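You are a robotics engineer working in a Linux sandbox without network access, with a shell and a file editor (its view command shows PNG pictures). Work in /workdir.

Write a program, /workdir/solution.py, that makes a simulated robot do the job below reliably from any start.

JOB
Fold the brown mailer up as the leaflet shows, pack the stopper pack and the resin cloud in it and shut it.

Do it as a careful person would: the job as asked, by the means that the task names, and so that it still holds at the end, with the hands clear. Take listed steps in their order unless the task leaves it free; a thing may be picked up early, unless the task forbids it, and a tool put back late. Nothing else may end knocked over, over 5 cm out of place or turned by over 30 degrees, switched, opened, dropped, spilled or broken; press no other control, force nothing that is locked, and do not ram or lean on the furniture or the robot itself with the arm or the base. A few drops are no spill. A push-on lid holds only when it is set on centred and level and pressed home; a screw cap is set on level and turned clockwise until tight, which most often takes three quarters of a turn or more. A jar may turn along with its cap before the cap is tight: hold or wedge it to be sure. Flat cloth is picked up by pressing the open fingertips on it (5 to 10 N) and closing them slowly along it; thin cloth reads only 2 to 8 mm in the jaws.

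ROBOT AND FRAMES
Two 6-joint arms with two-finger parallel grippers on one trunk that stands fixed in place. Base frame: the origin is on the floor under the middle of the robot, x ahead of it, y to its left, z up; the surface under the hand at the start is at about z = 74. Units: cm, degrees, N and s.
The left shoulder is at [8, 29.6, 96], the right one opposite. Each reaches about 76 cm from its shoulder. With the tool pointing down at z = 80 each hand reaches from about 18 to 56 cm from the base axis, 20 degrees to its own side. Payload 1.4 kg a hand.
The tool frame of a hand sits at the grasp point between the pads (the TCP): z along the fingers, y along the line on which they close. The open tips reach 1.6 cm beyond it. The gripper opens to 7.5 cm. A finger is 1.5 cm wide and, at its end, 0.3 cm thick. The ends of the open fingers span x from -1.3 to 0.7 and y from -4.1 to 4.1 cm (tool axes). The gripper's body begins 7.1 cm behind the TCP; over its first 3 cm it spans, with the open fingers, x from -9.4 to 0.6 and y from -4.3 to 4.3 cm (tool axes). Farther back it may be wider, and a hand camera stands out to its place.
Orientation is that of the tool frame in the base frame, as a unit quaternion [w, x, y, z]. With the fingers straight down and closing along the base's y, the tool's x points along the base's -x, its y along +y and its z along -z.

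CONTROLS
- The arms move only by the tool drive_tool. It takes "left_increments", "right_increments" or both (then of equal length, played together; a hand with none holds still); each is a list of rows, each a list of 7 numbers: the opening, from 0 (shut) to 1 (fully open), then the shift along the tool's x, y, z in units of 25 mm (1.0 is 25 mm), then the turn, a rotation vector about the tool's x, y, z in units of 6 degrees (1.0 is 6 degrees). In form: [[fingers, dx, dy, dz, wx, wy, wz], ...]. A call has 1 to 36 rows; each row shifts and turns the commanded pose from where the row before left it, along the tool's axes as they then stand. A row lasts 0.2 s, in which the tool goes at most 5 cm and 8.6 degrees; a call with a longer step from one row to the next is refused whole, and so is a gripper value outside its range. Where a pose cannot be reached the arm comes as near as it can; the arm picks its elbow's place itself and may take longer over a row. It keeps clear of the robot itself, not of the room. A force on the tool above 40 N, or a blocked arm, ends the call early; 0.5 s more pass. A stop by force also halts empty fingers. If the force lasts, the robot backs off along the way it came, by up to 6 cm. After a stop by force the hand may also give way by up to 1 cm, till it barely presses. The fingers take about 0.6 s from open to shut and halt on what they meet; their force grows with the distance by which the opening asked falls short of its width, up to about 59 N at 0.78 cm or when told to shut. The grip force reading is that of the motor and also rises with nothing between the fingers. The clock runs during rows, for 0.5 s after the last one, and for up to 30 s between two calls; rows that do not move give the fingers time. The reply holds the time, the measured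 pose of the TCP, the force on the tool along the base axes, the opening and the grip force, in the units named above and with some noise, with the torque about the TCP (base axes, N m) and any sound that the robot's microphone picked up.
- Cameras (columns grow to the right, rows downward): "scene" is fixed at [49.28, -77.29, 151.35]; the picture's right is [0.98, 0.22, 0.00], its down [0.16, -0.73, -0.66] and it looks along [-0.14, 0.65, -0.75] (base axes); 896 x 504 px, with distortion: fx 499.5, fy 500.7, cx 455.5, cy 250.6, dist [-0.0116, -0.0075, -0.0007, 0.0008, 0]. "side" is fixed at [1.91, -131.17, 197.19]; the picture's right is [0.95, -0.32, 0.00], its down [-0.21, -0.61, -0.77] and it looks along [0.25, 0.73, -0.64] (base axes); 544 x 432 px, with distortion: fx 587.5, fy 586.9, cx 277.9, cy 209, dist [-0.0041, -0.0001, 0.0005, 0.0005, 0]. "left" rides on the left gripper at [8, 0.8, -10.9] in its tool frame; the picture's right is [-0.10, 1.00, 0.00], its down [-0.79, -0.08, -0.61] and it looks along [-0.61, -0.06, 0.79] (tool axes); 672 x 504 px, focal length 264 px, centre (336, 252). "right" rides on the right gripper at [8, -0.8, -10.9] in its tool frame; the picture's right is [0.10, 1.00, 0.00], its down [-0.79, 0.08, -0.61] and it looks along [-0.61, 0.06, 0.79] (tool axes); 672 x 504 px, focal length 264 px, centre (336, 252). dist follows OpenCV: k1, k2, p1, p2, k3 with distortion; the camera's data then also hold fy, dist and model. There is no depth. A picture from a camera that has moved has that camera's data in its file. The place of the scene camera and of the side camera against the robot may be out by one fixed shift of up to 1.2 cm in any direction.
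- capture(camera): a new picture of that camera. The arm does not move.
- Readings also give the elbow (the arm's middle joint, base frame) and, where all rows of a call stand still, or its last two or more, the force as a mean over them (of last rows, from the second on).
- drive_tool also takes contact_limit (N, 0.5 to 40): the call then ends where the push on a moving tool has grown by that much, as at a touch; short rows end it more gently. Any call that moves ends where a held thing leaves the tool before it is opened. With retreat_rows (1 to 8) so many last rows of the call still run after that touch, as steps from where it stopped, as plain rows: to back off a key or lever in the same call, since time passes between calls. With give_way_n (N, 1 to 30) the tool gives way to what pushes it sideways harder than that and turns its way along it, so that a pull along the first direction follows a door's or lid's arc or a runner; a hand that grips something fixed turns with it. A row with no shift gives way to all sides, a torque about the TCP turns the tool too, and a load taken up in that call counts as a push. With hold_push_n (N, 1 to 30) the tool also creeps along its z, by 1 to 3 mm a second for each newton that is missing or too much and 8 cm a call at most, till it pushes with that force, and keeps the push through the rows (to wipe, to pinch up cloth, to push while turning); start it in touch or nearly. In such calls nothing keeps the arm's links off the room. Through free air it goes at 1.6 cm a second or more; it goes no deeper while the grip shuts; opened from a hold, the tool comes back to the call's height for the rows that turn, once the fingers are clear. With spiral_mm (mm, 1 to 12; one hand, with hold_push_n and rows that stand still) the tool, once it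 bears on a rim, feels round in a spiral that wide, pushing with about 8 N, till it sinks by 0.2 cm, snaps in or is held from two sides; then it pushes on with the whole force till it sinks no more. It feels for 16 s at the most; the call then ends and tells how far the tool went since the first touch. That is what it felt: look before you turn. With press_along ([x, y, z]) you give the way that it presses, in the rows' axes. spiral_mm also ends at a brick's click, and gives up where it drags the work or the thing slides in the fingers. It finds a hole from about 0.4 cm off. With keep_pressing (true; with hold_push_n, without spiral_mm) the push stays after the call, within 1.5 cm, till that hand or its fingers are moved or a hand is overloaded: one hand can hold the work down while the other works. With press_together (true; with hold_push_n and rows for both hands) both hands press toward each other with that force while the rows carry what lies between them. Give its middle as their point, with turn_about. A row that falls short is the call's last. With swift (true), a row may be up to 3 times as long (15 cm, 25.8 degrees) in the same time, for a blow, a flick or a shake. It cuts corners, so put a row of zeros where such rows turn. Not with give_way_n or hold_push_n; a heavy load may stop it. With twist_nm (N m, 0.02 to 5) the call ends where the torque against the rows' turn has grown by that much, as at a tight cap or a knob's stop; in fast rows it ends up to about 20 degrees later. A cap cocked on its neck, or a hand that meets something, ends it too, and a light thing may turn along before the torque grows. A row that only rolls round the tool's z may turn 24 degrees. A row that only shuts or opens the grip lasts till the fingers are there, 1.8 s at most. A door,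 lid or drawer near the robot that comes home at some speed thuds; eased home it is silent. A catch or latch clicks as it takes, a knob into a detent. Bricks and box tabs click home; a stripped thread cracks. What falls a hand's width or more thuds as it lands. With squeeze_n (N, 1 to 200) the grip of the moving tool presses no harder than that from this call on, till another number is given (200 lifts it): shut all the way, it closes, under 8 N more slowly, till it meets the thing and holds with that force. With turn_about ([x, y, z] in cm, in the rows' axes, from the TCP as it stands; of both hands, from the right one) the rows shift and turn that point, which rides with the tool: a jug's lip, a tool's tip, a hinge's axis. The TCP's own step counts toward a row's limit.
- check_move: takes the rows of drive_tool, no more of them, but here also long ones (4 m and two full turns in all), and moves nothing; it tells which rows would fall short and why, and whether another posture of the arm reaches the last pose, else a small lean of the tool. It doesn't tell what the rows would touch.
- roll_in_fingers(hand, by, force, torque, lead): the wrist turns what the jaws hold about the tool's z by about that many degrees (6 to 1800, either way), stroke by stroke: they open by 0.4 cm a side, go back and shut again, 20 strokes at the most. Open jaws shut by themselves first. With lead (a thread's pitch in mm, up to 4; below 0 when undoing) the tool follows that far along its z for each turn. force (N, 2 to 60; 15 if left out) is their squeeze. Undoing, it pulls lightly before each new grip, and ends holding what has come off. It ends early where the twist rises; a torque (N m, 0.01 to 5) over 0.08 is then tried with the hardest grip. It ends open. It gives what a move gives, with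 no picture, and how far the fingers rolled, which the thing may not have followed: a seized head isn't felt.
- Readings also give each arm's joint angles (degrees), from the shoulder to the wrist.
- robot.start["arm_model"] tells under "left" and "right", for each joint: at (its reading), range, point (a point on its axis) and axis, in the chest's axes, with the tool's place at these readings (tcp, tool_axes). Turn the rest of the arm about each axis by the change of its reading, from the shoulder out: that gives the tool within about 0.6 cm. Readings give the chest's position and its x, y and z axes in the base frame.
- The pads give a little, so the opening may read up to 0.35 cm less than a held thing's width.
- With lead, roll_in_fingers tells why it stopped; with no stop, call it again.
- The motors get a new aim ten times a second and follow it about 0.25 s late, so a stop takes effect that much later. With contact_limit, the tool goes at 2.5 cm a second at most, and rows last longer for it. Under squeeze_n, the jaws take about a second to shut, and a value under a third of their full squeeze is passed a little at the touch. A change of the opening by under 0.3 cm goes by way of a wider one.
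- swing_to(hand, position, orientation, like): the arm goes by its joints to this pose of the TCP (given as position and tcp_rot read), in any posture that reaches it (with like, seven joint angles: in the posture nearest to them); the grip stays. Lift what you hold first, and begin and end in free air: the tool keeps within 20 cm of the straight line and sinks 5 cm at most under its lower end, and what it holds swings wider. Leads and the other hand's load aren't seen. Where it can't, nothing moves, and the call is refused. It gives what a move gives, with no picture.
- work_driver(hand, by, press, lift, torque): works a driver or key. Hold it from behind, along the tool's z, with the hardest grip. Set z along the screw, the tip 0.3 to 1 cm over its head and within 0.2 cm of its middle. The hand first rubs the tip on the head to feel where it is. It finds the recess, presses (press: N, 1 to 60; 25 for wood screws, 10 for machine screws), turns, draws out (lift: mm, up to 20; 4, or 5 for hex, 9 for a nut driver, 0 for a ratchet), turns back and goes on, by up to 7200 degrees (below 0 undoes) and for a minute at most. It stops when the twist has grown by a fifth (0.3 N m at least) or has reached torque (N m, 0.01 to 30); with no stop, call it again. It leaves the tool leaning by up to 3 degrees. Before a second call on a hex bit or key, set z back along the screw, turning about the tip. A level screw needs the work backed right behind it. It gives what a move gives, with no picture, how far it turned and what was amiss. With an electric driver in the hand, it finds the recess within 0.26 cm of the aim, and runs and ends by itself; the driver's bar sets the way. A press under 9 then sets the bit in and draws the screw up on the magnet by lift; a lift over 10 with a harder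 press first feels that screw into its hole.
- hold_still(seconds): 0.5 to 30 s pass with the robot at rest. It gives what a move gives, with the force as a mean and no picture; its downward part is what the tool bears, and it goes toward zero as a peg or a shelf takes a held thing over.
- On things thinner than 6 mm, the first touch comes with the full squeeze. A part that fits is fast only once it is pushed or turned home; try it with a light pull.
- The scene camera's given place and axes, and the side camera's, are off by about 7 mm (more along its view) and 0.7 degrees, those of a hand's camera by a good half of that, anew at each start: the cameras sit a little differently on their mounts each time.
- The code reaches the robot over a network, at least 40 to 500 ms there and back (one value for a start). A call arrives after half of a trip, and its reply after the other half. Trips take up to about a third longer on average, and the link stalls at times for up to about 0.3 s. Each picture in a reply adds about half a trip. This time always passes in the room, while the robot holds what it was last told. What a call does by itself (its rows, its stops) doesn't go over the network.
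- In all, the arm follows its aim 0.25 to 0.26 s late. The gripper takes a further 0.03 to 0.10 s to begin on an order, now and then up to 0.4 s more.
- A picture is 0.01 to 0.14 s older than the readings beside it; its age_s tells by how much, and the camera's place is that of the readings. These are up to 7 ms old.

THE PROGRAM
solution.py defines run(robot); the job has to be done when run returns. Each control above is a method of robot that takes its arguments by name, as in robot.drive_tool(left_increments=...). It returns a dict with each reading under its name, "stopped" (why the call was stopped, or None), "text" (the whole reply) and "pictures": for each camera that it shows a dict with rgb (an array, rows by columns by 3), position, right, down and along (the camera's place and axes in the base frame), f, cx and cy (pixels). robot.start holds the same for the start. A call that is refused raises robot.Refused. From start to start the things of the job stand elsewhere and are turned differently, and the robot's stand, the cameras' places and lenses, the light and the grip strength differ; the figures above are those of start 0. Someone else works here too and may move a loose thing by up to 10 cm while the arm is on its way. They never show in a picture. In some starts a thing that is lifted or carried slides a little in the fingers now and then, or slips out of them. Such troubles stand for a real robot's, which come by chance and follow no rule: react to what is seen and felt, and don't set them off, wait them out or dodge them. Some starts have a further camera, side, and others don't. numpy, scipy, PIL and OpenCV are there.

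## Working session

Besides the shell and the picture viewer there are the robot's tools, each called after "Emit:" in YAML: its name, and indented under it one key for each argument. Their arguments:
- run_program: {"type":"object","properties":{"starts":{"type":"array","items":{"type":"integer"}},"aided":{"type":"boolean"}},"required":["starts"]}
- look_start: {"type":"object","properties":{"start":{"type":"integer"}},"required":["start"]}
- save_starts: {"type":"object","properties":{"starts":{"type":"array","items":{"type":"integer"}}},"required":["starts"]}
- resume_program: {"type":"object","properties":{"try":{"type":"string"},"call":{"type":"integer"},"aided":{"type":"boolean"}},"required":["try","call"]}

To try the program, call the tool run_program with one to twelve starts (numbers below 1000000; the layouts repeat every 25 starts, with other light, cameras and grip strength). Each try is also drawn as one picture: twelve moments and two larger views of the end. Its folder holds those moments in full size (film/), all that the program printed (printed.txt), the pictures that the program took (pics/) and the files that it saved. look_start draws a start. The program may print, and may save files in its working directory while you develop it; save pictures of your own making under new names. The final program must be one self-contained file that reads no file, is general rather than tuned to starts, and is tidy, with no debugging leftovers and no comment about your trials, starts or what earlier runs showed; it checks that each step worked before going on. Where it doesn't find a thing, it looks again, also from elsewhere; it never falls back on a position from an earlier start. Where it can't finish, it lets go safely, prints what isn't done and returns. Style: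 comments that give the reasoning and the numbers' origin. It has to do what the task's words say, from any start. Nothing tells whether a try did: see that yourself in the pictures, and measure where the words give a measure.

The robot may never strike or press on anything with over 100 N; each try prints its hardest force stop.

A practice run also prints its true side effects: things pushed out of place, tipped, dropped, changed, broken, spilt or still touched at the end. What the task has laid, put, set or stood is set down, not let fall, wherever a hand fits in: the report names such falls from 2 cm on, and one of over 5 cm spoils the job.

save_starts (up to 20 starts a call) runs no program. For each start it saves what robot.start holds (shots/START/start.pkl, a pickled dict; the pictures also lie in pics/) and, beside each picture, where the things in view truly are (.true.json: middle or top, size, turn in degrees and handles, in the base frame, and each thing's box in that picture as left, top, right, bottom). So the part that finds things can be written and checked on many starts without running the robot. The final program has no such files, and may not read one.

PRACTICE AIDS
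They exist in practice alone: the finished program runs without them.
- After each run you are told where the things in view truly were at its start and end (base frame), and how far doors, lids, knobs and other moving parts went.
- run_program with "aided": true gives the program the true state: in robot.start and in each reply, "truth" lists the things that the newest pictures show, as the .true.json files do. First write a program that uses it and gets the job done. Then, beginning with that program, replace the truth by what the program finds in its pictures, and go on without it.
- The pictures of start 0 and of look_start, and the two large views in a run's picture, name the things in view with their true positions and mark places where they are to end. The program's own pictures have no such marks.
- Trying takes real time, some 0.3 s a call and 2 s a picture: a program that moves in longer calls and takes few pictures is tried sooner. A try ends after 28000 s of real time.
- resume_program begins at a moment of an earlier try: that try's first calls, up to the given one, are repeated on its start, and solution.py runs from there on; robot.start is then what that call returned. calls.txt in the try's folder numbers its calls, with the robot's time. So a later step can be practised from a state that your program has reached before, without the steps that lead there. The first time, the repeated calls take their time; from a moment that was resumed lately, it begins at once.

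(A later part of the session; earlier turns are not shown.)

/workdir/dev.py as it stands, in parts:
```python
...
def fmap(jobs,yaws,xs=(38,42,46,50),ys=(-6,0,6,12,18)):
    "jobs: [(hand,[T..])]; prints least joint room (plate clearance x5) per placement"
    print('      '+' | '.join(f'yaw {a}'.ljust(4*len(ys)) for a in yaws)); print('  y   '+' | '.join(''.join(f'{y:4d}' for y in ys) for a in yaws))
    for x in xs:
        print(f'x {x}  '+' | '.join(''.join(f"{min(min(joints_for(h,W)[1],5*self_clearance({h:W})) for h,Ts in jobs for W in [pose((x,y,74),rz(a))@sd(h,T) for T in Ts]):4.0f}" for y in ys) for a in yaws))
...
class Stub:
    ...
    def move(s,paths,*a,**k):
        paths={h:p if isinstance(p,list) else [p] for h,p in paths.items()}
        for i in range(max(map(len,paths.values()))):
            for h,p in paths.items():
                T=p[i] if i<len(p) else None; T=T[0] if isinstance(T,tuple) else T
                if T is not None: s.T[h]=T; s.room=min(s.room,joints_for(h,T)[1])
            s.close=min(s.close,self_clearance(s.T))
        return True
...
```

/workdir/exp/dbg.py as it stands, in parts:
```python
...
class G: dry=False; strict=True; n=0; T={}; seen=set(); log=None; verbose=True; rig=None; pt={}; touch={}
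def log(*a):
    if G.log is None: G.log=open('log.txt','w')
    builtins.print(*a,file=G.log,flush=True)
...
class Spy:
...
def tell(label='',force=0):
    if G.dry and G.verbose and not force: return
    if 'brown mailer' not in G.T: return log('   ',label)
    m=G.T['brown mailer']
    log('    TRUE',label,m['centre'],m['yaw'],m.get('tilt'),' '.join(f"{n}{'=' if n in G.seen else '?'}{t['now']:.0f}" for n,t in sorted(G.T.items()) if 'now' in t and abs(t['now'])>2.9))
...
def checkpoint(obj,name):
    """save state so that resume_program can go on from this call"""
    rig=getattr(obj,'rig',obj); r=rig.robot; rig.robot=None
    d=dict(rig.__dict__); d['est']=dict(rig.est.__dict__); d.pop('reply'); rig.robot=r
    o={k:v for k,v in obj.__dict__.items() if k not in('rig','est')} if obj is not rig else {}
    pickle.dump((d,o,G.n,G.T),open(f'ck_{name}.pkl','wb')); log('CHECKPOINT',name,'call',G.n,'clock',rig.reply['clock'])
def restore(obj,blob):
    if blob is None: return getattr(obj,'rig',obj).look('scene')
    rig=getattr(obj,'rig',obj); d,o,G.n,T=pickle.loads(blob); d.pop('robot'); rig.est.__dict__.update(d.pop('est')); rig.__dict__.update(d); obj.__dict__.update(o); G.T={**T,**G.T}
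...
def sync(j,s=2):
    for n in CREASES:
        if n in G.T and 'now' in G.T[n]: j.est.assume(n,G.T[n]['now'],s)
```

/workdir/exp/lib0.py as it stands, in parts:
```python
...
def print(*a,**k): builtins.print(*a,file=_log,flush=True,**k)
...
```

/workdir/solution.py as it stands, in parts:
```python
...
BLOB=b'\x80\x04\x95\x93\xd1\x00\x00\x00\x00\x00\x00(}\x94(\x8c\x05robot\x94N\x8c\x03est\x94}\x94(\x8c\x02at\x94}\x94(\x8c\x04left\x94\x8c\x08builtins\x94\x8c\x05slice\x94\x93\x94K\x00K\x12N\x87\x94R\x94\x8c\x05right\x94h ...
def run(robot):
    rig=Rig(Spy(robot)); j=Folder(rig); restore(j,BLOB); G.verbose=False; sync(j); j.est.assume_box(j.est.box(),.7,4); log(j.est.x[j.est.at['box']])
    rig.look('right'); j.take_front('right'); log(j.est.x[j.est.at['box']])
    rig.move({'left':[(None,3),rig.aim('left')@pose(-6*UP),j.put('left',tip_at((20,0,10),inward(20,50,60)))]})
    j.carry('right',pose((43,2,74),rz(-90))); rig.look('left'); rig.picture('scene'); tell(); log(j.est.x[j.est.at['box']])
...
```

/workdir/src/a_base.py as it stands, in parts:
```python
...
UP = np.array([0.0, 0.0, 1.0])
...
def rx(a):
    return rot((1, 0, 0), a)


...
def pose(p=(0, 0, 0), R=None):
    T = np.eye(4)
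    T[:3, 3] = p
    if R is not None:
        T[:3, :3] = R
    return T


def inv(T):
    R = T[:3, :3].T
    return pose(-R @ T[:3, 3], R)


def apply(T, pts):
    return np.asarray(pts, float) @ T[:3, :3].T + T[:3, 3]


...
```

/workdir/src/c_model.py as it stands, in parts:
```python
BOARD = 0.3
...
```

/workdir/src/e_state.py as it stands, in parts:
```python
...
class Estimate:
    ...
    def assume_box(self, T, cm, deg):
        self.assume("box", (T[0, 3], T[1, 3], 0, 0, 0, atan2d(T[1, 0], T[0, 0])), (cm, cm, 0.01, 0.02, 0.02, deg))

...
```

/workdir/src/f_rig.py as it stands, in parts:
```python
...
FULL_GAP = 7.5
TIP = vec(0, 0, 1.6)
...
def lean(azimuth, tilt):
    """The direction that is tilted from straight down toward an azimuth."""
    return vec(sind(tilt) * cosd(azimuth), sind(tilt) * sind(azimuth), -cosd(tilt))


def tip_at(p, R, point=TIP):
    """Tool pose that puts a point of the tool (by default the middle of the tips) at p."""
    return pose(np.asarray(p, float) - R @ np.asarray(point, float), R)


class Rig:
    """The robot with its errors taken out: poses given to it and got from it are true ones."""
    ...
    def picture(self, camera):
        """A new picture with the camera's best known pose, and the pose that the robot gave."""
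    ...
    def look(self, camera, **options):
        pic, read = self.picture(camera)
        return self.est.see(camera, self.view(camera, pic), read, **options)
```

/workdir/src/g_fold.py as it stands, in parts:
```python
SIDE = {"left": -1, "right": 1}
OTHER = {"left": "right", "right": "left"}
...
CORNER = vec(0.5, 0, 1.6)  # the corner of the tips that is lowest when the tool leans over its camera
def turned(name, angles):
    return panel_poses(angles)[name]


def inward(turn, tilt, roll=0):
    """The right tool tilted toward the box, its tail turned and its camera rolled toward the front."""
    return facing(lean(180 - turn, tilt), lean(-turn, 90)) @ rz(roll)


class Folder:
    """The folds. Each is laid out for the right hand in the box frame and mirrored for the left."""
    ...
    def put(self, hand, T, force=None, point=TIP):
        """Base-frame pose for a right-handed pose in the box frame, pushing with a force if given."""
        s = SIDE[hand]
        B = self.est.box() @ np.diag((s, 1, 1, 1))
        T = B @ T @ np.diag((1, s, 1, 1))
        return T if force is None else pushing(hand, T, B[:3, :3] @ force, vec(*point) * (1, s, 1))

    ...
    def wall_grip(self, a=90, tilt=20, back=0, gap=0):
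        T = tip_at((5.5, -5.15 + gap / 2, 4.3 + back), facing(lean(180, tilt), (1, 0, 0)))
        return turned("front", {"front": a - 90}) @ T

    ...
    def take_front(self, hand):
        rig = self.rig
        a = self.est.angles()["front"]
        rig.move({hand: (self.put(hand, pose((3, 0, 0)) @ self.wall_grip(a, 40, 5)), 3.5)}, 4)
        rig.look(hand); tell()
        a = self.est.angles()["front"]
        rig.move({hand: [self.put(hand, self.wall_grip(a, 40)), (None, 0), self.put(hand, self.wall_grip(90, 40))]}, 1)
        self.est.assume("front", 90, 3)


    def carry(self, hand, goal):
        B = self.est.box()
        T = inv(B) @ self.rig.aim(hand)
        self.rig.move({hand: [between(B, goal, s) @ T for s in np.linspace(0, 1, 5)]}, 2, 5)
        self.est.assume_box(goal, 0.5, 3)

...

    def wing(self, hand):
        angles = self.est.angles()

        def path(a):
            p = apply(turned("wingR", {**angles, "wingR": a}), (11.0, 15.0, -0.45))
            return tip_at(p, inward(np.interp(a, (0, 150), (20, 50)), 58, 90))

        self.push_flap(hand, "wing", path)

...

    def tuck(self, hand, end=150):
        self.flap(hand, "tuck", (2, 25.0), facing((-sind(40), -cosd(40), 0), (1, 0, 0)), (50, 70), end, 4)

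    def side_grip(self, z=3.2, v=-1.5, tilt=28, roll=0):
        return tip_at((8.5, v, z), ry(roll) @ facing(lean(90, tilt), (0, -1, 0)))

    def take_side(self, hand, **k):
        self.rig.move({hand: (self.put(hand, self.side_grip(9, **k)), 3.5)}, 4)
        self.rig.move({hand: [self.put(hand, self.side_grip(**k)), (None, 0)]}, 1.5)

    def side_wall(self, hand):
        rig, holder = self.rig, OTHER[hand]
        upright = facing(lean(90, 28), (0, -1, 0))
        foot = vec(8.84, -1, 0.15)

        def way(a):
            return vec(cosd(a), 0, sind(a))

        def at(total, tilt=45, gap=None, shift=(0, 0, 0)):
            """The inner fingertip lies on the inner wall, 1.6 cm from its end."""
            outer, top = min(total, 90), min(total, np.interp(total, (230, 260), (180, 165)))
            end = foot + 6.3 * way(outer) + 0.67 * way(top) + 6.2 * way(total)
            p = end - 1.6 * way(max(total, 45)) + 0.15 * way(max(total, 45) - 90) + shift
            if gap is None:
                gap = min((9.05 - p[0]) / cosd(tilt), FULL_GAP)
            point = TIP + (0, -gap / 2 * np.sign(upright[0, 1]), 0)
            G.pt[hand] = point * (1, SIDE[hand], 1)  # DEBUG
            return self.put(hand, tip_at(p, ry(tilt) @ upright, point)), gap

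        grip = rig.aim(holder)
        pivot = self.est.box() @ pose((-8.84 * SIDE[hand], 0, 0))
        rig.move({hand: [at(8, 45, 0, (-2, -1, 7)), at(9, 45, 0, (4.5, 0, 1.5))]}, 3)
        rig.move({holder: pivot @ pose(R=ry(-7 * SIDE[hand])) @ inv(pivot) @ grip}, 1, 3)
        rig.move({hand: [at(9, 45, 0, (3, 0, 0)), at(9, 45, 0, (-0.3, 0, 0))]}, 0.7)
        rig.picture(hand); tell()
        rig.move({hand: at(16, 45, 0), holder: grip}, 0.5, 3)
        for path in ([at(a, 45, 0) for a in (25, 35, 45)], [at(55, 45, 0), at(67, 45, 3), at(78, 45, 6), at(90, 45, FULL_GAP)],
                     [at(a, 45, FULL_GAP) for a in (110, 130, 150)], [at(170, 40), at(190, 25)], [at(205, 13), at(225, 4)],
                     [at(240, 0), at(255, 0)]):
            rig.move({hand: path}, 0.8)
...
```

View /workdir/v/a.jpg

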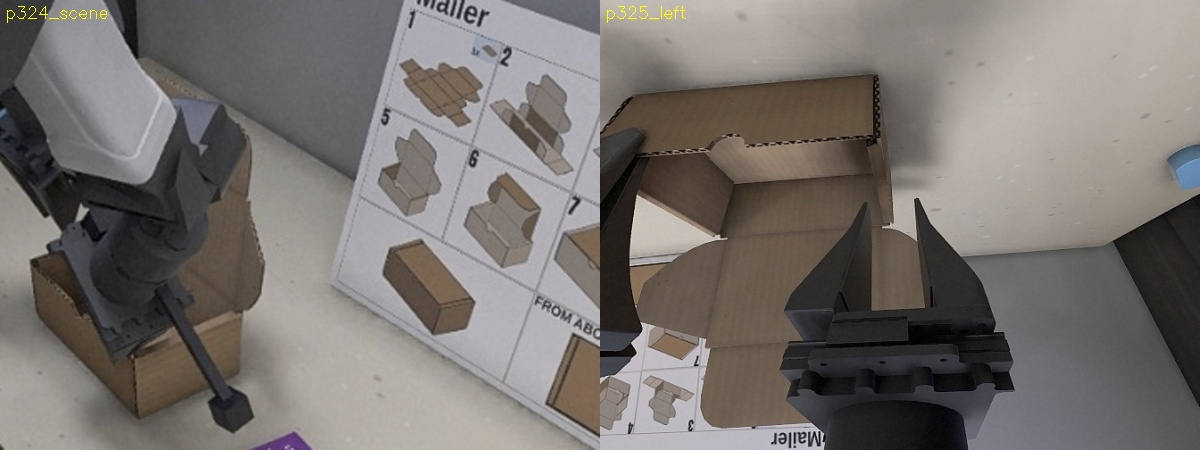

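```bash
cd /workdir
sed -i 's/T = tip_at((5.5, -5.15 + gap \/ 2, 4.3 + back)/T = tip_at((4.3, -5.15 + gap \/ 2, 4.3 + back)/; s/pose((3, 0, 0)) @ self.wall_grip(a, 40, 5)/pose((2, 0, 0)) @ self.wall_grip(a, 40, 5)/' src/g_fold.py
cat > exp/e2.py <<'E'
def run(robot):
    rig=Rig(Spy(robot)); j=Folder(rig); restore(j,BLOB)
    j.take_front('right'); j.wing('left')
    rig.move({'right':[(None,3),j.put('right',pose((2,0,0))@j.wall_grip(90,40,5)),j.put('right',pose((12,0,0))@j.wall_grip(90,40,6))]})
    j.take_front('left'); j.wing('right'); checkpoint(j,'w')
    j.tuck('right'); checkpoint(j,'t')
E
./mk exp/e2.py; A=front:86,back:86,front_ear:89,back_ear:89,outer:90,top:90,inner:90; ./sm x=43 y=2 yaw=-90 ang=$A
```

```text
  [43.0, 2.0] -90 0 back=86 backEL=89 backER=89 front=86 frontEL=89 frontER=89 innerL=90 innerR=90 outerL=90 outerR=90 topL=90 topR=90
  Rf-0:front=15 Rf-1:front=11 Rf+0:front=17 Rf+1:front=10 [43.1, 2.1] -90 0 back=86 backEL=89 backER=89 front=89 frontEL=89 frontER=89 innerL=90 innerR=90 outerL=90 outerR=90 topL=90 topR=90
  Rf-0:front=16 Rf-1:front=12 Rf+0:front=16 Rf+1:front=12 Lf-1:wingL=0 [43.1, 2.1] -90 0 back=86 backEL=89 backER=89 front=89 frontEL=89 frontER=89 innerL=90 innerR=90 outerL=90 outerR=90 to
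  Lf-1:wingL=0 Rf-0:front=16 Rf-1:front=13 Rf+0:front=19 Rf+1:front=11 Lf-2:wingL=0 Lf+1:wingL=2 [43.0, 2.1] -90 2 back=92 backEL=89 backER=89 front=92 frontEL=89 frontER=89 innerL=90 innerR
  Lf+1:wingL=3 Rf-0:front=19 Rf-1:front=13 Rf+0:front=18 Rf+1:front=12 Lf+0:wingL=4 Lf-0:wingL=6 [43.2, 1.7] -91 1 back=92 backEL=89 backER=90 front=92 frontEL=89 frontER=89 innerL=90 innerR
  Lf-0:wingL=5 Rf-0:front=20 Rf-1:front=12 Rf+0:front=17 Rf+1:front=13 [43.2, 1.6] -92 0 back=86 backEL=89 backER=90 front=91 frontEL=89 frontER=89 innerL=90 innerR=90 outerL=90 outerR=90 to
  Lf-0:wingL=4 Rf-0:front=19 Rf-1:front=11 Rf+0:front=17 Rf+1:front=14 [43.1, 1.8] -91 0 back=87 backEL=89 backER=89 front=90 frontEL=89 frontER=89 innerL=90 innerR=90 outerL=90 outerR=90 to
  Rf-0:front=3 Rf-1:front=0 Rf+0:front=2 Rf+1:front=1 [43.1, 1.8] -91 0 back=87 backEL=89 backER=89 front=88 frontEL=89 frontER=89 innerL=90 innerR=90 outerL=90 outerR=90 topL=90 topR=90 win
  [43.1, 1.8] -91 0 back=87 backEL=89 backER=89 front=88 frontEL=89 frontER=89 innerL=90 innerR=90 outerL=90 outerR=90 topL=90 topR=90 wingL=75
  Lf-0:front=15 Lf-1:front=13 Lf+0:front=18 Lf+1:front=15 [43.2, 1.7] -91 0 back=87 backEL=89 backER=89 front=89 frontEL=89 frontER=89 innerL=90 innerR=90 outerL=90 outerR=90 topL=90 topR=90
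  Lf-0:front=15 Lf-1:front=11 Lf+0:front=18 Lf+1:front=15 Rf+1:wingR=1 [43.2, 1.7] -91 0 back=87 backEL=90 backER=90 front=90 frontEL=89 frontER=89 innerL=90 innerR=90 outerL=90 outerR=90 to
  Lf-0:front=20 Lf-1:front=11 Lf+0:front=17 Lf+1:front=13 Rf+1:wingR=0 Rf+2:wingR=0 Rf-1:wingR=1 Rf-0:wingR=3 Lpalm:wingL=1 [43.1, 1.6] -91 1 back=92 backEL=89 backER=89 front=91 frontEL=89 
  Lf-0:front=19 Lf-1:front=13 Lf+0:front=20 Lf+1:front=15 Lpalm:wingL=1 Rf-0:wingR=4 Rf-1:wingR=3 Rf+0:wingR=5 [43.2, 2.0] -90 0 back=92 backEL=90 backER=89 front=91 frontEL=89 frontER=89 in
  Lf-0:front=17 Lf-1:front=13 Lf+0:front=20 Lf+1:front=11 Rf+0:wingR=5 [43.4, 2.2] -89 0 back=87 backEL=90 backER=89 front=90 frontEL=89 frontER=89 innerL=90 innerR=90 outerL=90 outerR=90 to
  Lf-0:front=17 Lf-1:front=13 Lf+0:front=19 Lf+1:front=10 Rf+0:wingR=4 Lpalm:wingL=0 [43.4, 2.1] -90 0 back=86 backEL=89 backER=89 front=90 frontEL=89 frontER=89 innerL=90 innerR=90 outerL=9
CHECKPOINT w call 17 clock 51.3
  Lf-0:front=15 Lf-1:front=12 Lf+0:front=18 Lf+1:front=15 [43.4, 2.0] -90 0 back=86 backEL=89 backER=89 front=90 frontEL=89 frontER=89 innerL=90 innerR=90 outerL=90 outerR=90 topL=90 topR=90
  Lf-0:front=17 Lf-1:front=25 Lf+0:front=16 Lf+1:front=20 Rf-0:tuck=14 Rf+0:tuck=25 Rf-1:tuck=31 Rf+1:tuck=8 [43.4, 2.1] -90 0 back=87 backEL=90 backER=89 front=90 frontEL=90 frontER=90 inne
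  Lf-0:front=26 Lf-1:front=25 Lf+0:front=25 Lf+1:front=18 Rf-0:tuck=42 Rf+0:tuck=44 [43.6, 2.1] -91 0 back=84 backEL=90 backER=89 front=89 frontEL=90 frontER=90 innerL=90 innerR=90 lid=4 out
  Lf-0:front=16 Lf-1:front=12 Lf+0:front=19 Lf+1:front=11 Rf-0:tuck=33 Rf+0:tuck=4 Rf-1:tuck=33 Rf-2:tuck=31 Lpalm:wingL=1 [43.6, 2.1] -90 0 back=92 backEL=90 backER=90 front=89 frontEL=90 f
!! close 22 1.1
  Lf-0:front=14 Lf-1:front=12 Lf+0:front=19 Lf+1:front=8 Lpalm:wingL=1 Rf-2:tuck=4 Rf-1:tuck=3 Lpalm:tuck=3 Rf-0:tuck=8 [43.6, 2.1] -90 0 back=84 backEL=89 backER=90 front=89 frontEL=90 fron
!! close 24 1.1
  Lf-0:front=18 Lf-1:front=12 Lf+0:front=19 Lf+1:front=14 Rf-0:tuck=8 Rf-1:tuck=2 Rf-2:tuck=0 Lpalm:tuck=2 Lpalm:wingL=2 [43.4, 2.0] -91 2 back=92 backEL=90 backER=90 front=91 frontEL=90 fro
CHECKPOINT t call 24 clock 73.1
sim 73 s in 20
```

```bash
cd /workdir && cat > sm <<'E'
#!/usr/bin/env python3
# compact local sim: contacts (merged per finger; HIDE=regex hides) and changed creases only
import sys,re,os,subprocess
p=subprocess.run(['./sim']+sys.argv[1:],capture_output=True,text=True); old={}; box=''
for l in (p.stdout+p.stderr[-900:]).split('\n'):
    if re.match(r'\d+ [lr] ',l):
        n=l.split()[0]
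        if os.environ.get('V'): print(re.sub(' +',' ',l))
        continue
    if 'TRUE' not in l: print(l); continue
    a,b=l.split('TRUE')[1].rsplit('[',1); c={}
    for k,w,v in re.findall(r'(\S+?)\d?:(\w+)=(\d+)',a):
        k=k+':'+w
        if not re.search(os.environ.get('HIDE',r'f[-+]:front$'),k): c[k]=max(c.get(k,0),int(v))
    s=''
    for k,v in re.findall(r'(\w+)[=?](-?\d+)',b):
        if abs(int(v)-old.get(k,0))>2: s+=f' {k}={v}' if box else ''; old[k]=int(v)
    b=' '.join(b.replace(',','').replace(']','').split()[:5])
    if c or s: print(n,*(f'{k}={v}' for k,v in c.items()),'|',b if b!=box else '',s.replace('_ear','E'))
    box=b
E
cat > exp/e2.py <<'E'
def run(robot):
    rig=Rig(Spy(robot)); j=Folder(rig); restore(j,BLOB)
    j.tuck('right')
E
./mk exp/e2.py; ./sm x=43 y=2 yaw=-90 load=w; ./show 90,20,9,0,0,12 18 20 21 180,5,9,0,0,12 21 22 24
```

```text
19 Rf-:tuck=15 Rf+:tuck=16 |  
20 Rf-:tuck=15 Rf+:tuck=19 |   lid=4 tuck=48
21 Rf-:tuck=33 Rf+:tuck=5 Lpalm:wingL=3 | 43.5 2.0 74.1 -90 0  back=92
!! close 22 1.1
22 Lpalm:wingL=1 Rf-:tuck=8 |   back=84 tuck=76
!! close 24 1.1
24 Rf-:tuck=8 Lpalm:tuck=3 Lpalm:wingL=1 | 43.4 1.9 74.3 -91 1  back=92 tuck=42
sim 22 s in 10
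```

View /workdir/v/a.png

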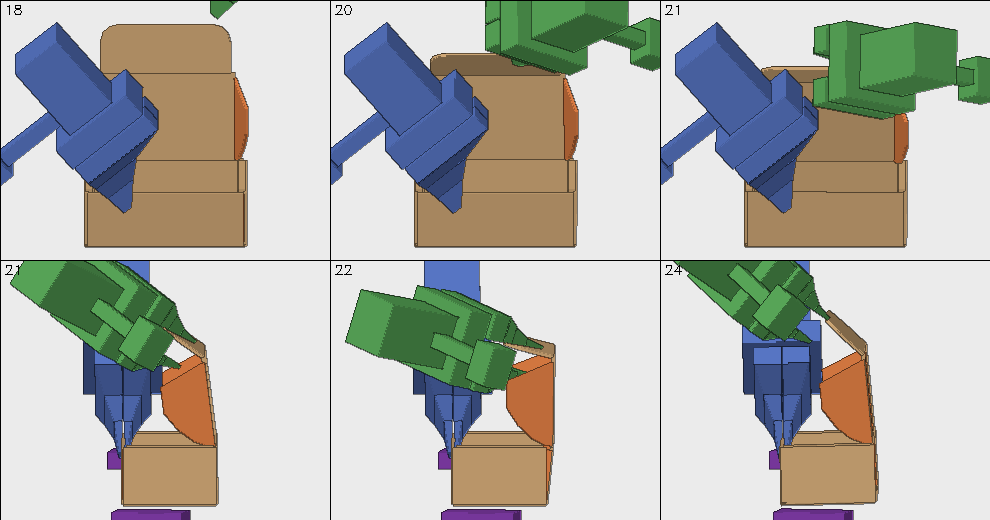

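```bash
cd /workdir && cat > t.py <<'E'
from dev import *
for tilt in (45,55,70,85):
    print('tilt',tilt)
    P=tip_at((4.6,5.0,13),inward(0,tilt))
    H=pose((0,5.15,6.45))
    Ts=[tip_at((11,6.5,13),inward(25,tilt)),tip_at((7.7,3.8,13),inward(20,tilt))]+[H@pose(R=rx(a))@inv(H)@P for a in (3,20,40,62)]
    fmap([('right',Ts)],(-90,-80,-70,-60),(38,41,44),(-6,0,6,12,18))
E
python3 t.py
```

```text
tilt 45
      yaw -90              | yaw -80              | yaw -70              | yaw -60             
  y     -6   0   6  12  18 |   -6   0   6  12  18 |   -6   0   6  12  18 |   -6   0   6  12  18
x 38    -2   4   6   8  10 |    8   9  13  16  18 |   16  19  20  22   3 |    5  16  15  -0 -19
x 41     5  10  15  17  20 |   15  15  19  25   9 |   20  25  20   6 -11 |    3   6  -2 -16 -33
x 44    12  15  21  28  14 |   21  20  23  12  -5 |   12  13   4  -9 -26 |  -15  -9 -18 -31 -48
tilt 55
      yaw -90              | yaw -80              | yaw -70              | yaw -60             
  y     -6   0   6  12  18 |   -6   0   6  12  18 |   -6   0   6  12  18 |   -6   0   6  12  18
x 38    -6  -3   5   8  10 |   11   7   9  15  22 |   12  22  19  22  14 |  -14   9  14   3 -13
x 41     2   4   9  16  22 |   18  13  15  20  24 |   10  24  24  14  -1 |  -15  -3  -4 -14 -29
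x 44    10  10  14  20  28 |   25  20  20  24   9 |    6  13   7  -3 -17 |  -22 -14 -20 -31 -45
tilt 70
      yaw -90              | yaw -80              | yaw -70              | yaw -60             
  y     -6   0   6  12  18 |   -6   0   6  12  18 |   -6   0   6  12  18 |   -6   0   6  12  18
x 38    -6  -9  -5   2  10 |   14   7   5   8  14 |  -30  13  18  19  22 |  -51 -32   2   3  -5
x 41     3  -2   1   7  14 |   14  15  11  14  19 |  -31  11  18  20  14 |  -52 -39 -13 -16 -23
x 44    10   5   7  11  18 |   13  18  18  19  23 |  -33   1   8   6  -3 |  -53 -44 -30 -34 -42
tilt 85
      yaw -90              | yaw -80              | yaw -70              | yaw -60             
  y     -6   0   6  12  18 |   -6   0   6  12  18 |   -6   0   6  12  18 |   -6   0   6  12  18
x 38    -6 -16 -14  -8   0 |  -60   4  -2   0   6 |  -60 -62   3   7  12 |  -63 -60 -53 -13   4
x 41     2  -9  -7  -2   5 |  -62   3   5   6  11 |  -60 -57   2   6  11 |  -64 -59 -53 -38 -15
x 44     4  -2  -1   3   9 |  -61   3   7  12  16 |  -60 -53  -9   5   9 |  -64 -60 -56 -60 -43
```

```bash
cd /workdir && python3 - <<'E'
s=open('src/g_fold.py').read()
i=s.index("    def wing(self, hand):"); k=s.index("    def side_grip(")
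new='''    def wing_grip(self, a=180, gap=BOARD, lid=0, out=0):
        """The front fingertip lies on the wing's outer face; the other finger ends behind the lid."""
        fold = {"back": 88, "lid": lid}
        p = apply(turned("wingR", {**fold, "wingR": a}), (11.0, 17.5, 0))
        point = TIP + (0, gap / 2, out)
        return tip_at(p, rx(lid - 2) @ inward(0, 52), point)

    def wing(self, hand):
        rig = self.rig

        def at(a, gap, out=0):
            G.pt[hand] = TIP + (0, SIDE[hand] * gap / 2, 0)  # DEBUG
            return self.put(hand, self.wing_grip(a, gap, out=out)), gap

        rig.move({hand: [at(-35, 0, 7), at(-35, 0)]}, 3)
        for path in ([at(0, 0), at(30, 1.5), at(60, 3.5), at(90, 5)], [at(110, 5), at(130, 4), at(150, 2.6), at(170, 1.2), at(177, 0.6)]):
            rig.move({hand: path}, 0.6)
            rig.picture(hand); tell()
        G.pt = {}  # DEBUG

    def shut(self, hand):
        rig, holder = self.rig, OTHER[hand]

        def held(lid, gap=0.6, out=0):
            return self.put(holder, self.wing_grip(177, gap, lid, out)), gap

        def on_tuck(lid, tuck, back=0):
            p = apply(turned("tuck", {"back": 88, "lid": lid, "tuck": tuck}), (4, 25.0, -0.3))
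            turn, tilt = (np.interp(lid + tuck, (30, 175), span) for span in ((-10, 50), (45, 62)))
            return self.put(hand, tip_at(p, inward(turn, tilt), TIP + back * UP))

        def on_lid(lid):
            p = apply(turned("lid", {"back": 88, "lid": lid}), (3, 20.0, 0))
            return self.put(hand, tip_at(p, inward(20, 35), CORNER))

        rig.move({hand: [(self.put(hand, self.wing_grip(120, 5)), 5), self.put(hand, self.wing_grip(100, 5, out=9))]}, 1.5)
        rig.picture("scene"); tell()
        rig.move({holder: [held(a) for a in (10, 20, 30, 40)], hand: [None, None, (on_tuck(40, -30, 6), 0), on_tuck(40, -30)]}, 2, 4)
        rig.picture("scene"); rig.picture(hand); tell()
        rig.move({hand: [on_tuck(40, a) for a in np.linspace(0, 116, 8)]}, 0.7)
        rig.picture("scene"); rig.picture(hand); tell()
        rig.move({holder: [held(a) for a in (48, 56, 64)], hand: [on_tuck(a, 116) for a in (48, 56, 64)]}, 0.6, 3)
        rig.picture("scene"); rig.picture(hand); tell()
        rig.move({hand: [on_tuck(64, 100), on_tuck(64, 70), on_tuck(64, 30), on_lid(50), on_lid(64)]}, 1.2)
        rig.picture(hand); tell()
        rig.move({holder: [held(64, 2), held(64, 2, 8)]}, 1)
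        rig.picture("scene"); tell()
        for a in (75, 85, 93, 97):
            rig.move({hand: on_lid(a)}, 0.4); tell()
        rig.move({hand: on_lid(60)}, 1)
        rig.picture("scene"); rig.picture(hand); tell()

'''
open('src/g_fold.py','w').write(s[:i]+new+s[k:])
E
cat > exp/e2.py <<'E'
def run(robot):
    rig=Rig(Spy(robot)); j=Folder(rig); restore(j,BLOB)
    j.take_front('right'); j.wing('left')
    rig.move({'right':[(None,3),j.put('right',pose((2,0,0))@j.wall_grip(90,40,5)),j.put('right',pose((12,0,0))@j.wall_grip(90,45,8))]})
    j.wing('right'); checkpoint(j,'w')
    j.shut('left')
E
./mk exp/e2.py; A=front:86,back:86,front_ear:89,back_ear:89,outer:90,top:90,inner:90; ./sm x=43 y=2 yaw=-90 ang=$A
```

```text
2 | 43.1 2.1 74.1 -90 0  front=89
4 Lf-:wingL=36 | 42.8 2.0 74.3 -90 2  back=92 front=92 lid=14 wingL=6
5 Lf-:wingL=5 Lf-:tuck=1 | 42.9 1.9 74.1 -90 0  lid=8
6 Lf-:wingL=2 Lf-:tuck=0 | 42.7 1.8 74.1 -90 0  front=88
7 Lf-:tuck=0 Lf-:wingL=1 | 42.7 1.7 74.1 -89 0 
8 Lf-:tuck=0 Lf-:wingL=2 Rf+:wingR=6 | 41.0 2.6 74.1 -96 0  lid=5
9 Lf-:wingL=1 Rf+:wingR=1 Rf+:tuck=1 | 40.9 2.7 74.1 -96 0 
CHECKPOINT w call 9 clock 25.1
10 Lf-:wingL=2 Lf-:tuck=0 | 39.6 3.4 74.1 -87 0  back=88
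11 Rf+:tuck=6 Rf+:wingR=10 | 39.9 5.6 74.1 -86 0  back=92 innerR=87 lid=33 topR=93 tuck=3
12 Rf+:tuck=8 Rf+:wingR=13 Lf-:tuck=3 Lpalm:tuck=6 | 40.7 5.2 74.1 -81 0  innerL=87 lid=51 topL=93 wingL=-12 wingR=-10
13 Lf-:tuck=1 Rf+:wingR=5 Lf-:lid=2 | 40.9 5.3 74.1 -80 0  lid=80 wingL=-25 wingR=-21
14 Lf-:lid=1 Rf+:wingR=4 | 40.9 5.4 74.2 -79 0 
15 Rf+:wingR=4 Lf-:tuck=2 | 44.6 1.4 74.1 -109 0  lid=65 wingL=-21
16 Lf-:tuck=2 | 44.6 1.3 74.1 -109 0  lid=72
17 Lf-:tuck=2 | 44.6 1.2 74.1 -108 0  lid=80 wingL=-24 wingR=-24
18 Lf-:tuck=3 |   lid=87
19 Lf-:tuck=5 Lf+:tuck=4 | 44.9 0.9 74.1 -108 0  wingL=-27 wingR=-27
20 Lf-:tuck=4 Lf+:tuck=3 | 44.7 1.3 74.2 -108 0  lid=63 wingL=-21 wingR=-20
sim 50 s in 13
```

```bash
cd /workdir && python3 - <<'E'
s=open('src/g_fold.py').read()
i=s.index("    def wing_grip("); k=s.index("    def shut(")
new='''    def wing_grip(self, a=180, gap=BOARD, lid=0, out=0, spot=(10.8, 18.0)):
        """The front fingertip lies on the wing's outer face; the other finger ends behind the lid."""
        fold = {"back": 89, "lid": lid}
        p = apply(turned("wingR", {**fold, "wingR": a}), (*spot, -0.3 * (a < 100)))
        point = TIP + (0, gap / 2, out)
        return tip_at(p, rx(lid - 1) @ inward(0, 56), point)

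    def wing(self, hand):
        rig = self.rig

        def at(a, gap, **k):
            G.pt[hand] = TIP + (0, SIDE[hand] * gap / 2, 0)  # DEBUG
            return self.put(hand, self.wing_grip(a, gap, **k)), gap

        def low(a, gap, lid=0, out=0):
            return at(a, gap, lid=lid, out=out, spot=(11.5, 15.8))

        rig.move({hand: [low(-45, 0, out=8), low(-45, 0)]}, 3)
        for path in ([low(0, 0), low(30, 0, 6), low(60, 0, 6), low(90, 0), low(110, 0)], [low(70, 2), at(60, 5)], [at(90, 5), at(110, 5), at(130, 4), at(150, 2.6), at(170, 1.2), at(177, 0.6)]):
            rig.move({hand: path}, 0.6)
            rig.picture(hand); tell()
        G.pt = {}  # DEBUG

'''
open('src/g_fold.py','w').write(s[:i]+new+s[k:])
E
./mk exp/e2.py; A=front:86,back:86,front_ear:89,back_ear:89,outer:90,top:90,inner:90; ./sm x=43 y=2 yaw=-90 ang=$A
```

```text
2 | 43.1 2.1 74.1 -90 0  front=89
4 Lf-:wingL=5 Lf+:wingL=5 | 43.1 1.8 74.2 -91 0  back=92 wingL=101
5 Lf+:wingL=4 Lf-:wingL=2 | 43.1 1.9 74.3 -91 1  back=86 front=92 wingL=61
6 Lf-:wingL=9 Lf+:lid=9 Lf+:tuck=7 Lf+:wingL=1 | 43.4 1.5 74.2 -93 0  back=89 wingL=167
7 Lf+:lid=10 Lf+:tuck=3 Lf-:wingL=8 Lf+:wingL=1 | 43.7 0.0 74.3 -86 1  front=87 wingL=163
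8 Lf+:lid=8 Lf-:wingL=8 Rf+:wingR=3 | 43.7 0.2 74.2 -87 0 
9 Lf+:lid=9 Lf-:wingL=14 Rf+:wingR=13 Lf+:wingL=4 Lf-:tuck=14 | 43.0 2.8 74.3 -105 1  back=92 wingL=178 wingR=25
10 Lf+:lid=10 Lf-:tuck=12 Lf-:wingL=18 Lf+:wingL=5 Rf+:wingR=11 | 41.9 1.2 74.4 -102 2  back=87 wingL=175 wingR=10
11 Lf+:lid=7 Lf-:wingL=13 Lf+:wingL=7 Rf+:wingR=2 Rf+:lid=3 Rf+:tuck=21 Lf-:tuck=1 | 43.3 2.1 74.8 -98 4  wingL=178
CHECKPOINT w call 11 clock 36.9
12 Lf-:wingL=3 Lf+:lid=2 Rf+:tuck=5 | 43.1 4.8 74.2 -103 0  wingL=108
13 Rf+:tuck=0 Rf+:lid=5 Rf+:wingR=7 Lf+:tuck=11 | 46.5 2.9 74.3 -125 1  back=92 innerR=87 lid=33 topR=94
14 Rf+:lid=3 | 46.5 2.8 74.2 -126 1 
15 Rf+:lid=3 Rf+:wingR=6 Lf+:tuck=4 | 47.6 3.7 77.2 -128 20  lid=65 wingR=-16
16 Rf+:lid=5 Rf+:wingR=1 Lf+:tuck=10 Lf-:tuck=3 | 56.1 -6.3 81.6 168 58  innerR=90 lid=41 topR=91 wingR=-13
17 Lf+:tuck=2 Rf+:lid=0 | 56.1 -6.4 81.6 167 58 
18 Lf+:tuck=2 | 60.4 -7.5 74.1 168 0  back=88 lid=34
sim 62 s in 14
```

```bash
cd /workdir && python3 - <<'E'
s=open('src/g_fold.py').read()
s=s.replace('''

    def carry(self''','''
    def leave_front(self, hand):
        path = [self.wall_grip(88, 40), self.wall_grip(88, 40, 4), pose((12, -2, 0)) @ self.wall_grip(88, 45, 8)]
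        self.rig.move({hand: [(self.put(hand, T), 3) for T in path]}, 1.5)

    def leave_wing(self, hand):
        self.rig.move({hand: [(self.put(hand, self.wing_grip(*a)), 5.5) for a in ((110, 5.5), (75, 5.5), (75, 5.5, 0, 8))]}, 1.2)

    def carry(self''',1).replace('\n\n\n    def leave_front','\n\n    def leave_front')
s=s.replace("def held(lid, gap=0.6, out=0):","def held(lid, gap=0, out=0):").replace("(4, 25.0, -0.3)","(2, 25.0, -0.3)")
s=s.replace('''        rig.move({hand: [(self.put(hand, self.wing_grip(120, 5)), 5), self.put(hand, self.wing_grip(100, 5, out=9))]}, 1.5)
''','''        rig.move({holder: held(0)})
        self.leave_front(hand)
''')
open('src/g_fold.py','w').write(s)
E
cat > exp/e2.py <<'E'
def run(robot):
    rig=Rig(Spy(robot)); j=Folder(rig); restore(j,BLOB)
    j.take_front('right'); j.wing('left'); j.leave_wing('left'); j.leave_front('right'); j.take_front('left')
    j.wing('right'); checkpoint(j,'w')
    j.shut('left')
E
./mk exp/e2.py; A=front:86,back:86,front_ear:89,back_ear:89,outer:90,top:90,inner:90; ./sm x=43 y=2 yaw=-90 ang=$A
```

```text
2 | 43.1 2.1 74.1 -90 0  front=89
4 Lf-:wingL=5 Lf+:wingL=5 | 43.1 1.8 74.2 -91 0  back=92 wingL=101
5 Lf+:wingL=4 Lf-:wingL=2 | 43.1 1.9 74.3 -91 1  back=86 front=92 wingL=61
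6 Lf-:wingL=9 Lf+:lid=9 Lf+:tuck=7 Lf+:wingL=1 | 43.4 1.5 74.2 -93 0  back=89 wingL=167
7 Lf+:lid=3 Lf+:tuck=2 Lf-:wingL=7 | 43.2 1.8 74.2 -91 0  wingL=90
8 | 43.2 1.8 74.1 -91 0  front=88
11 |   back=86
12 Rf+:wingR=4 Lpalm:wingL=3 Rf-:wingR=5 | 43.4 1.9 74.1 -90 0  back=92 wingR=102
13 Rf-:wingR=5 Rf+:wingR=2 | 43.4 1.9 74.3 -90 1  back=86 front=91 wingR=61
14 Rf+:wingR=9 Rf-:lid=12 Rf-:wingR=1 | 43.7 2.4 74.1 -89 0  back=89 wingR=168
CHECKPOINT w call 14 clock 44.8
15 Rf+:wingR=24 Rf-:lid=15 Rf+:lid=1 Rf+:tuck=0 Rf-:wingR=9 |   wingR=179
16 Rf-:lid=17 Rf+:lid=7 Rf+:tuck=2 Rf-:wingR=9 Rf+:wingR=24 Rf-:tuck=3 | 43.2 3.6 74.4 -91 1  front=87
17 Rf-:lid=25 Rf+:lid=11 Rf-:tuck=4 Rf+:tuck=3 Rf-:wingR=5 Rf+:wingR=24 Lf+:tuck=7 | 43.3 4.4 74.9 -89 4  back=92 lid=35
18 Rf-:lid=24 Rf+:lid=3 Rf-:tuck=3 Rf+:tuck=22 Rf-:wingR=9 Rf+:wingR=24 Lf-:tuck=26 | 42.3 1.3 76.5 -92 25  back=84 lid=78 wingR=173
19 Lf-:tuck=30 Rf-:lid=22 Rf+:tuck=28 Rf+:wingR=9 Rf+:outerR=15 Rf+:topR=4 Rf+:lid=1 Rf-:tuck=2 | 42.5 1.0 75.0 -92 9  back=77 lid=91
19   >> OVERLOAD left
20 Lf-:tuck=23 Rf-:lid=25 Rf+:tuck=24 Rf+:wingR=25 Rf+:outerR=3 Rf+:topR=4 Rf+:lid=5 Rf-:wingR=8 Rf-:tuck=2 | 42.3 3.9 74.5 -85 2  back=88 lid=66 wingR=179
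21 Rf-:lid=4 Rf-:tuck=1 Rf-:wingR=1 Rf+:wingR=6 Lf-:lid=2 | 41.9 4.4 74.1 -82 0  back=91 lid=55 wingR=111
22 Lf-:lid=1 |   lid=65
23 Lf-:lid=2 |   lid=77
24 Lf-:lid=2 | 42.0 4.4 74.1 -82 0  lid=86
25 Lf-:lid=8 Lf+:lid=6 | 42.1 4.3 74.1 -82 0 
26 Lf-:lid=8 Lf+:lid=6 | 41.8 4.3 74.1 -82 0  lid=53
sim 72 s in 15
```

```bash
cd /workdir && python3 - <<'E'
s=open('src/g_fold.py').read()
i=s.index("    def shut("); k=s.index("    def side_grip(")
new='''    def tuck(self, hand, end=150):
        rig = self.rig

        def at(a, gap, out=0, press=0):
            p = apply(turned("tuck", {"back": 88, "lid": 2, "tuck": a}), (0, 25.0, 0))
            point = TIP + (0, -max(gap, BOARD) / 2, out)
            G.pt[hand] = point * (1, SIDE[hand], 1)  # DEBUG
            wrist = np.interp(a, (0, 80, 150), (0, 80, 65))
            return self.put(hand, tip_at(p, rx(wrist) @ inward(0, 35), point), -press * UP), gap

        rig.move({hand: [(at(0, 0, 5)[0], 5), at(0, 0)[0]]}, 2)
        rig.picture(hand); tell()
        rig.move({hand: [(None, 0)] + [at(a, 0, press=7) for a in np.linspace(0, 80, 9)]}, 1, 5)
        rig.picture(hand); tell()
        for A in ([at(85, 0.8, press=5), at(92, 1.5, press=5), at(100, 2.5, press=5), at(110, 3.2, press=5)], [at(a, 3.2, press=5) for a in np.linspace(110, end, 5)]):
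            rig.move({hand: A}, 0.5, 5)
            rig.picture("scene"); rig.picture(hand); tell()
        rig.robot.hold_still(seconds=3)
        rig.move({hand: [at(a, 3.2) for a in np.linspace(end, 70, 5)]}, 1.2)
        rig.picture("scene"); rig.picture(hand); tell()
        G.pt = {}  # DEBUG

    def shut(self, hand):
        rig = self.rig

        def at(lid, wrist, gap=FULL_GAP, press=0, lift=0):
            corner = apply(turned("lid", {"back": 88, "lid": lid + 2}), (0, 21.5, 0))
            point = TIP + (0, -gap / 2, 0)
            G.pt[hand] = point * (1, SIDE[hand], 1)  # DEBUG
            T = tip_at(corner + 3.5 * lean(90, max(lid, wrist)) + lift * UP, rx(wrist) @ inward(0, 20), point)
            return self.put(hand, T, -press * UP), gap

        for path in ([at(0, 60, 5, lift=1.5), at(0, 60, 5, press=6)], [at(a, 60, 7.5, 5) for a in (8, 16, 24, 32)], [at(40, 50, press=3), at(48, 40), at(48, 0)],
                     [at(48, 0, 5.8), at(48, 7, 5.1), at(49, 17, 4.1)], [at(58, 26, 4.1), at(68, 33, 4.3)], [at(70, 25, 7.5), at(80, 25, 7.5)], [at(90, 20, 7.5, 3)], [at(92, 20, 7.5, 8)], [at(60, 20, 7.5, lift=3)]):
            rig.move({hand: path}, 0.6, 4)
            rig.picture("scene"); tell()
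        G.pt = {}  # DEBUG

'''
open('src/g_fold.py','w').write(s[:i]+new+s[k:])
E
cat > exp/e2.py <<'E'
def run(robot):
    rig=Rig(Spy(robot)); j=Folder(rig); restore(j,BLOB)
    j.tuck('right'); checkpoint(j,'t')
    j.shut('right')
E
./mk exp/e2.py; A=front:86,back:86,front_ear:89,back_ear:89,outer:90,top:90,inner:90; ./sm x=43 y=2 yaw=-90 ang=$A,wing:91
```

```text
2 Rf-:tuck=87 Rf+:tuck=62 | 44.1 2.0 74.1 -90 0  lid=6 tuck=76
3 Rf-:tuck=6 Rf+:tuck=1 |   back=89 tuck=104
4 Rf-:tuck=5 |   tuck=141
6 Rf-:tuck=5 |   tuck=80
CHECKPOINT t call 6 clock 19.8
7 Rf-:tuck=9 |   back=86
8 Rf-:tuck=10 Rf-:lid=6 |   back=92 lid=21
9 Rf-:lid=17 Rf-:tuck=3 | 43.2 2.1 74.1 -90 0  lid=38
10 Rf-:lid=23 Rf+:tuck=24 | 42.0 2.2 74.1 -90 0  lid=21 tuck=127
11 Rf-:lid=20 Rf+:tuck=24 | 42.0 2.2 74.2 -90 0  back=84 lid=44
12 Rf-:lid=13 Rf+:tuck=10 | 41.8 2.2 74.1 -90 0  back=92 front=83 lid=47 tuck=81
13 Rf-:lid=18 Rf+:tuck=6 | 41.8 2.2 74.3 -90 1  back=84 lid=55
14 Rf-:lid=24 Rf+:tuck=9 | 41.8 2.2 74.5 -90 3  lid=58
15 Rf-:lid=24 Rf+:tuck=9 | 39.8 1.8 74.1 -91 0  back=89 lid=29
sim 42 s in 8
```

```bash
cd /workdir && ./show 180,3,10,0,0,11 7 8 9 10 11 12
```

```text
(no output)
```

View /workdir/v/a.png

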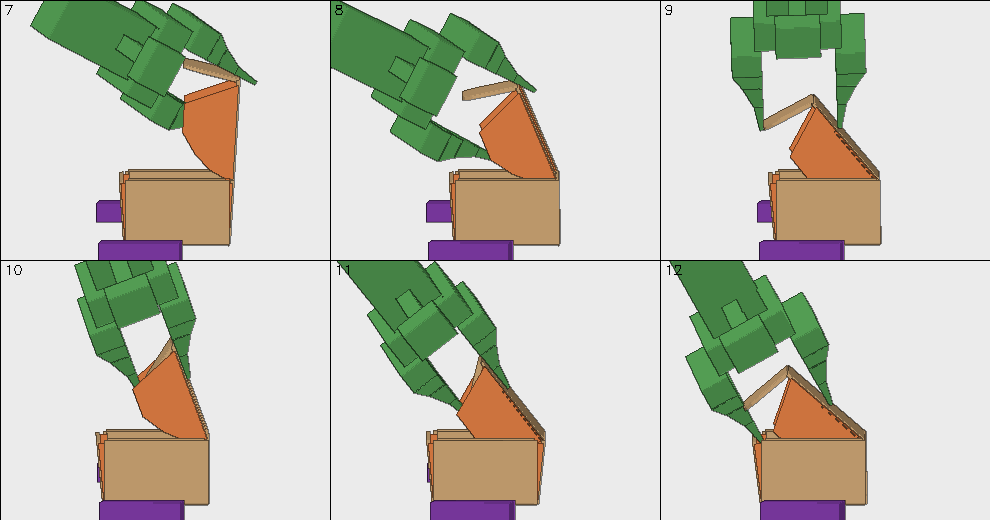

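```bash
cd /workdir && python3 - <<'E'
s=open('src/g_fold.py').read()
s=s.replace('''path = [self.wall_grip(88, 40), self.wall_grip(88, 40, 4), pose((12, -2, 0)) @ self.wall_grip(88, 45, 8)]
        self.rig.move({hand: [(self.put(hand, T), 3) for T in path]}, 1.5)''','''path = [self.wall_grip(88, 40, 5), pose((12, -2, 0)) @ self.wall_grip(88, 45, 8)]
        self.rig.move({hand: [(None, 3)] + [self.put(hand, T) for T in path]}, 1.5)''')
open('src/g_fold.py','w').write(s)
E
cat > exp/e1.py <<'E'
def run(robot):
    rig=Rig(Spy(robot)); j=Folder(rig); restore(j,BLOB); G.verbose=False; sync(j); j.est.assume_box(j.est.box(),.7,4)
    rig.move({'left':j.put('left',tip_at((17,-3,12),inward(10,45)))}); j.leave_front('right')
    rig.look('left'); rig.look('right'); log(j.est.x[j.est.at['box']])
    j.take_front('right'); j.wing('left'); j.leave_wing('left'); j.leave_front('right'); rig.picture('left'); sync(j); j.est.assume_box(j.est.box(),.5,3); j.take_front('left')
    j.wing('right'); j.leave_wing('right'); j.leave_front('left'); rig.picture('right'); sync(j); j.est.assume_box(j.est.box(),.5,3); rig.look('right'); rig.look('left'); tell(); checkpoint(j,'w')
    G.verbose=True
    rig.move({'right':j.put('right',tip_at((12,5,25),inward(0,40)))})
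    j.tuck('right'); rig.picture('left'); tell(); checkpoint(j,'t')
E
./mk exp/e1.py runs/049_start15/ck_l2.pkl && ./dry
```

```text
dry ok 66 s 350 calls
```

Emit:
resume_program:
  try: "049_start15"
  call: 325
  aided: true

```text
start 15: the program ran to its end; ended at 574 s after 48 calls; force stops 0; side effects: mailer flap is still touched; picture: runs/050_start15/film.png
truly, at the start (base frame, cm): brown mailer middle [39.1, 11.0, 74.2], turned -71.0 degrees; stopper pack middle [43.8, -23.3, 75.0], turned 85.0 degrees; brown mailer inside top [39.4, 11.1, 74.3], turned -71.0 degrees; resin cloud middle [51.0, 46.2, 74.9], turned 49.0 degrees; brown mailer right front ear middle [34.9, -1.8, 74.2], turned to -0.0 degrees (shut 90.0, open 0.0); brown mailer right wall top middle [44.1, -3.6, 74.2], turned to -0.0 degrees (shut 90.0, open 0.0); brown mailer right inner wall middle [45.2, -6.9, 74.2], turned to -0.0 degrees (shut 90.0, open 0.0); brown mailer right outer wall middle [43.0, -0.4, 74.2], turned to 0.0 degrees (shut 90.0, open 0.0); brown mailer left front ear middle [27.8, 18.5, 74.2], turned to -0.0 degrees (shut 90.0, open 0.0); brown mailer front wall middle [31.2, 8.3, 74.2], turned to -0.0 degrees (shut 90.0, open 0.0); brown mailer left outer wall middle [35.1, 22.3, 74.2], turned to 0.0 degrees (shut 90.0, open 0.0); brown mailer left wall top middle [34.0, 25.6, 74.2], turned to -0.0 degrees (shut 90.0, open 0.0); brown mailer left inner wall middle [32.9, 28.8, 74.2], turned to -0.0 degrees (shut 90.0, open 0.0); brown mailer right back ear middle [50.3, 3.5, 74.2], turned to -0.0 degrees (shut 90.0, open 0.0); brown mailer left back ear middle [43.3, 23.8, 74.2], turned to -0.0 degrees (shut 90.0, open 0.0); brown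 mailer back wall middle [46.9, 13.7, 74.2], turned to -0.0 degrees (shut 90.0, open 0.0)
truly, at the end (base frame, cm): brown mailer middle [35.2, -5.3, 75.4], turned -84.0 degrees; stopper pack middle [44.0, -21.2, 75.0], turned 84.0 degrees; brown mailer inside top [35.5, -5.3, 75.7], turned -84.0 degrees; resin cloud middle [51.0, 46.2, 74.9], turned 49.0 degrees; brown mailer left lid wing middle [33.9, 4.6, 86.3], turned to -2.5 degrees (shut 90.0, open 0.0); brown mailer lid middle [34.8, -5.4, 86.2], turned to 30.5 degrees (shut 90.0, open 0.0); brown mailer back wall middle [39.3, -4.9, 79.8], turned to 91.2 degrees (shut 90.0, open 0.0); brown mailer left wall top middle [32.7, 3.0, 81.6], turned to 85.3 degrees (shut 90.0, open 0.0); brown mailer left inner wall middle [33.5, 2.7, 78.6], turned to 94.0 degrees (shut 90.0, open 0.0); brown mailer tuck flap middle [29.2, -6.0, 91.6], turned to 2.0 degrees (shut 90.0, open 0.0); brown mailer left outer wall middle [33.5, 3.4, 78.5], turned to 89.6 degrees (shut 90.0, open 0.0); brown mailer right lid wing middle [35.4, -15.3, 85.7], turned to 18.9 degrees (shut 90.0, open 0.0); brown mailer right wall top middle [34.5, -14.0, 81.5], turned to 93.3 degrees (shut 90.0, open 0.0); brown mailer right inner wall middle [35.2, -13.5, 78.5], turned to 86.0 degrees (shut 90.0, open 0.0); brown mailer front wall middle [29.5, -5.9, 77.2], turned to 91.2 degrees (shut 90.0, open 0.0); brown mailer right outer wall middle [35.3, -14.2, 78.5], turned to 89.6 degrees (shut 90.0, open 0.0)
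truly, parts that move: brown mailer right front ear turns from 90 (shut) to 0 (open) degrees: -0 at the start, -0 to 89.5 on the way, 89.5 at the end; brown mailer right wall top turns from 90 (shut) to 0 (open) degrees: -0 at the start, -0 to 93.3 on the way, 93.3 at the end; brown mailer right inner wall turns from 90 (shut) to 0 (open) degrees: -0 at the start, -0 to 97.7 on the way, 86 at the end; brown mailer right outer wall turns from 90 (shut) to 0 (open) degrees: 0 at the start, 0 to 89.6 on the way, 89.6 at the end; brown mailer left front ear turns from 90 (shut) to 0 (open) degrees: -0 at the start, -0.9 to 159.9 on the way, 89.5 at the end; brown mailer front wall turns from 90 (shut) to 0 (open) degrees: -0 at the start, -0 to 91.2 on the way, 91.2 at the end; brown mailer left outer wall turns from 90 (shut) to 0 (open) degrees: 0 at the start, 0 to 90.4 on the way, 89.6 at the end; brown mailer left wall top turns from 90 (shut) to 0 (open) degrees: -0 at the start, -0 to 94 on the way, 85.3 at the end
```

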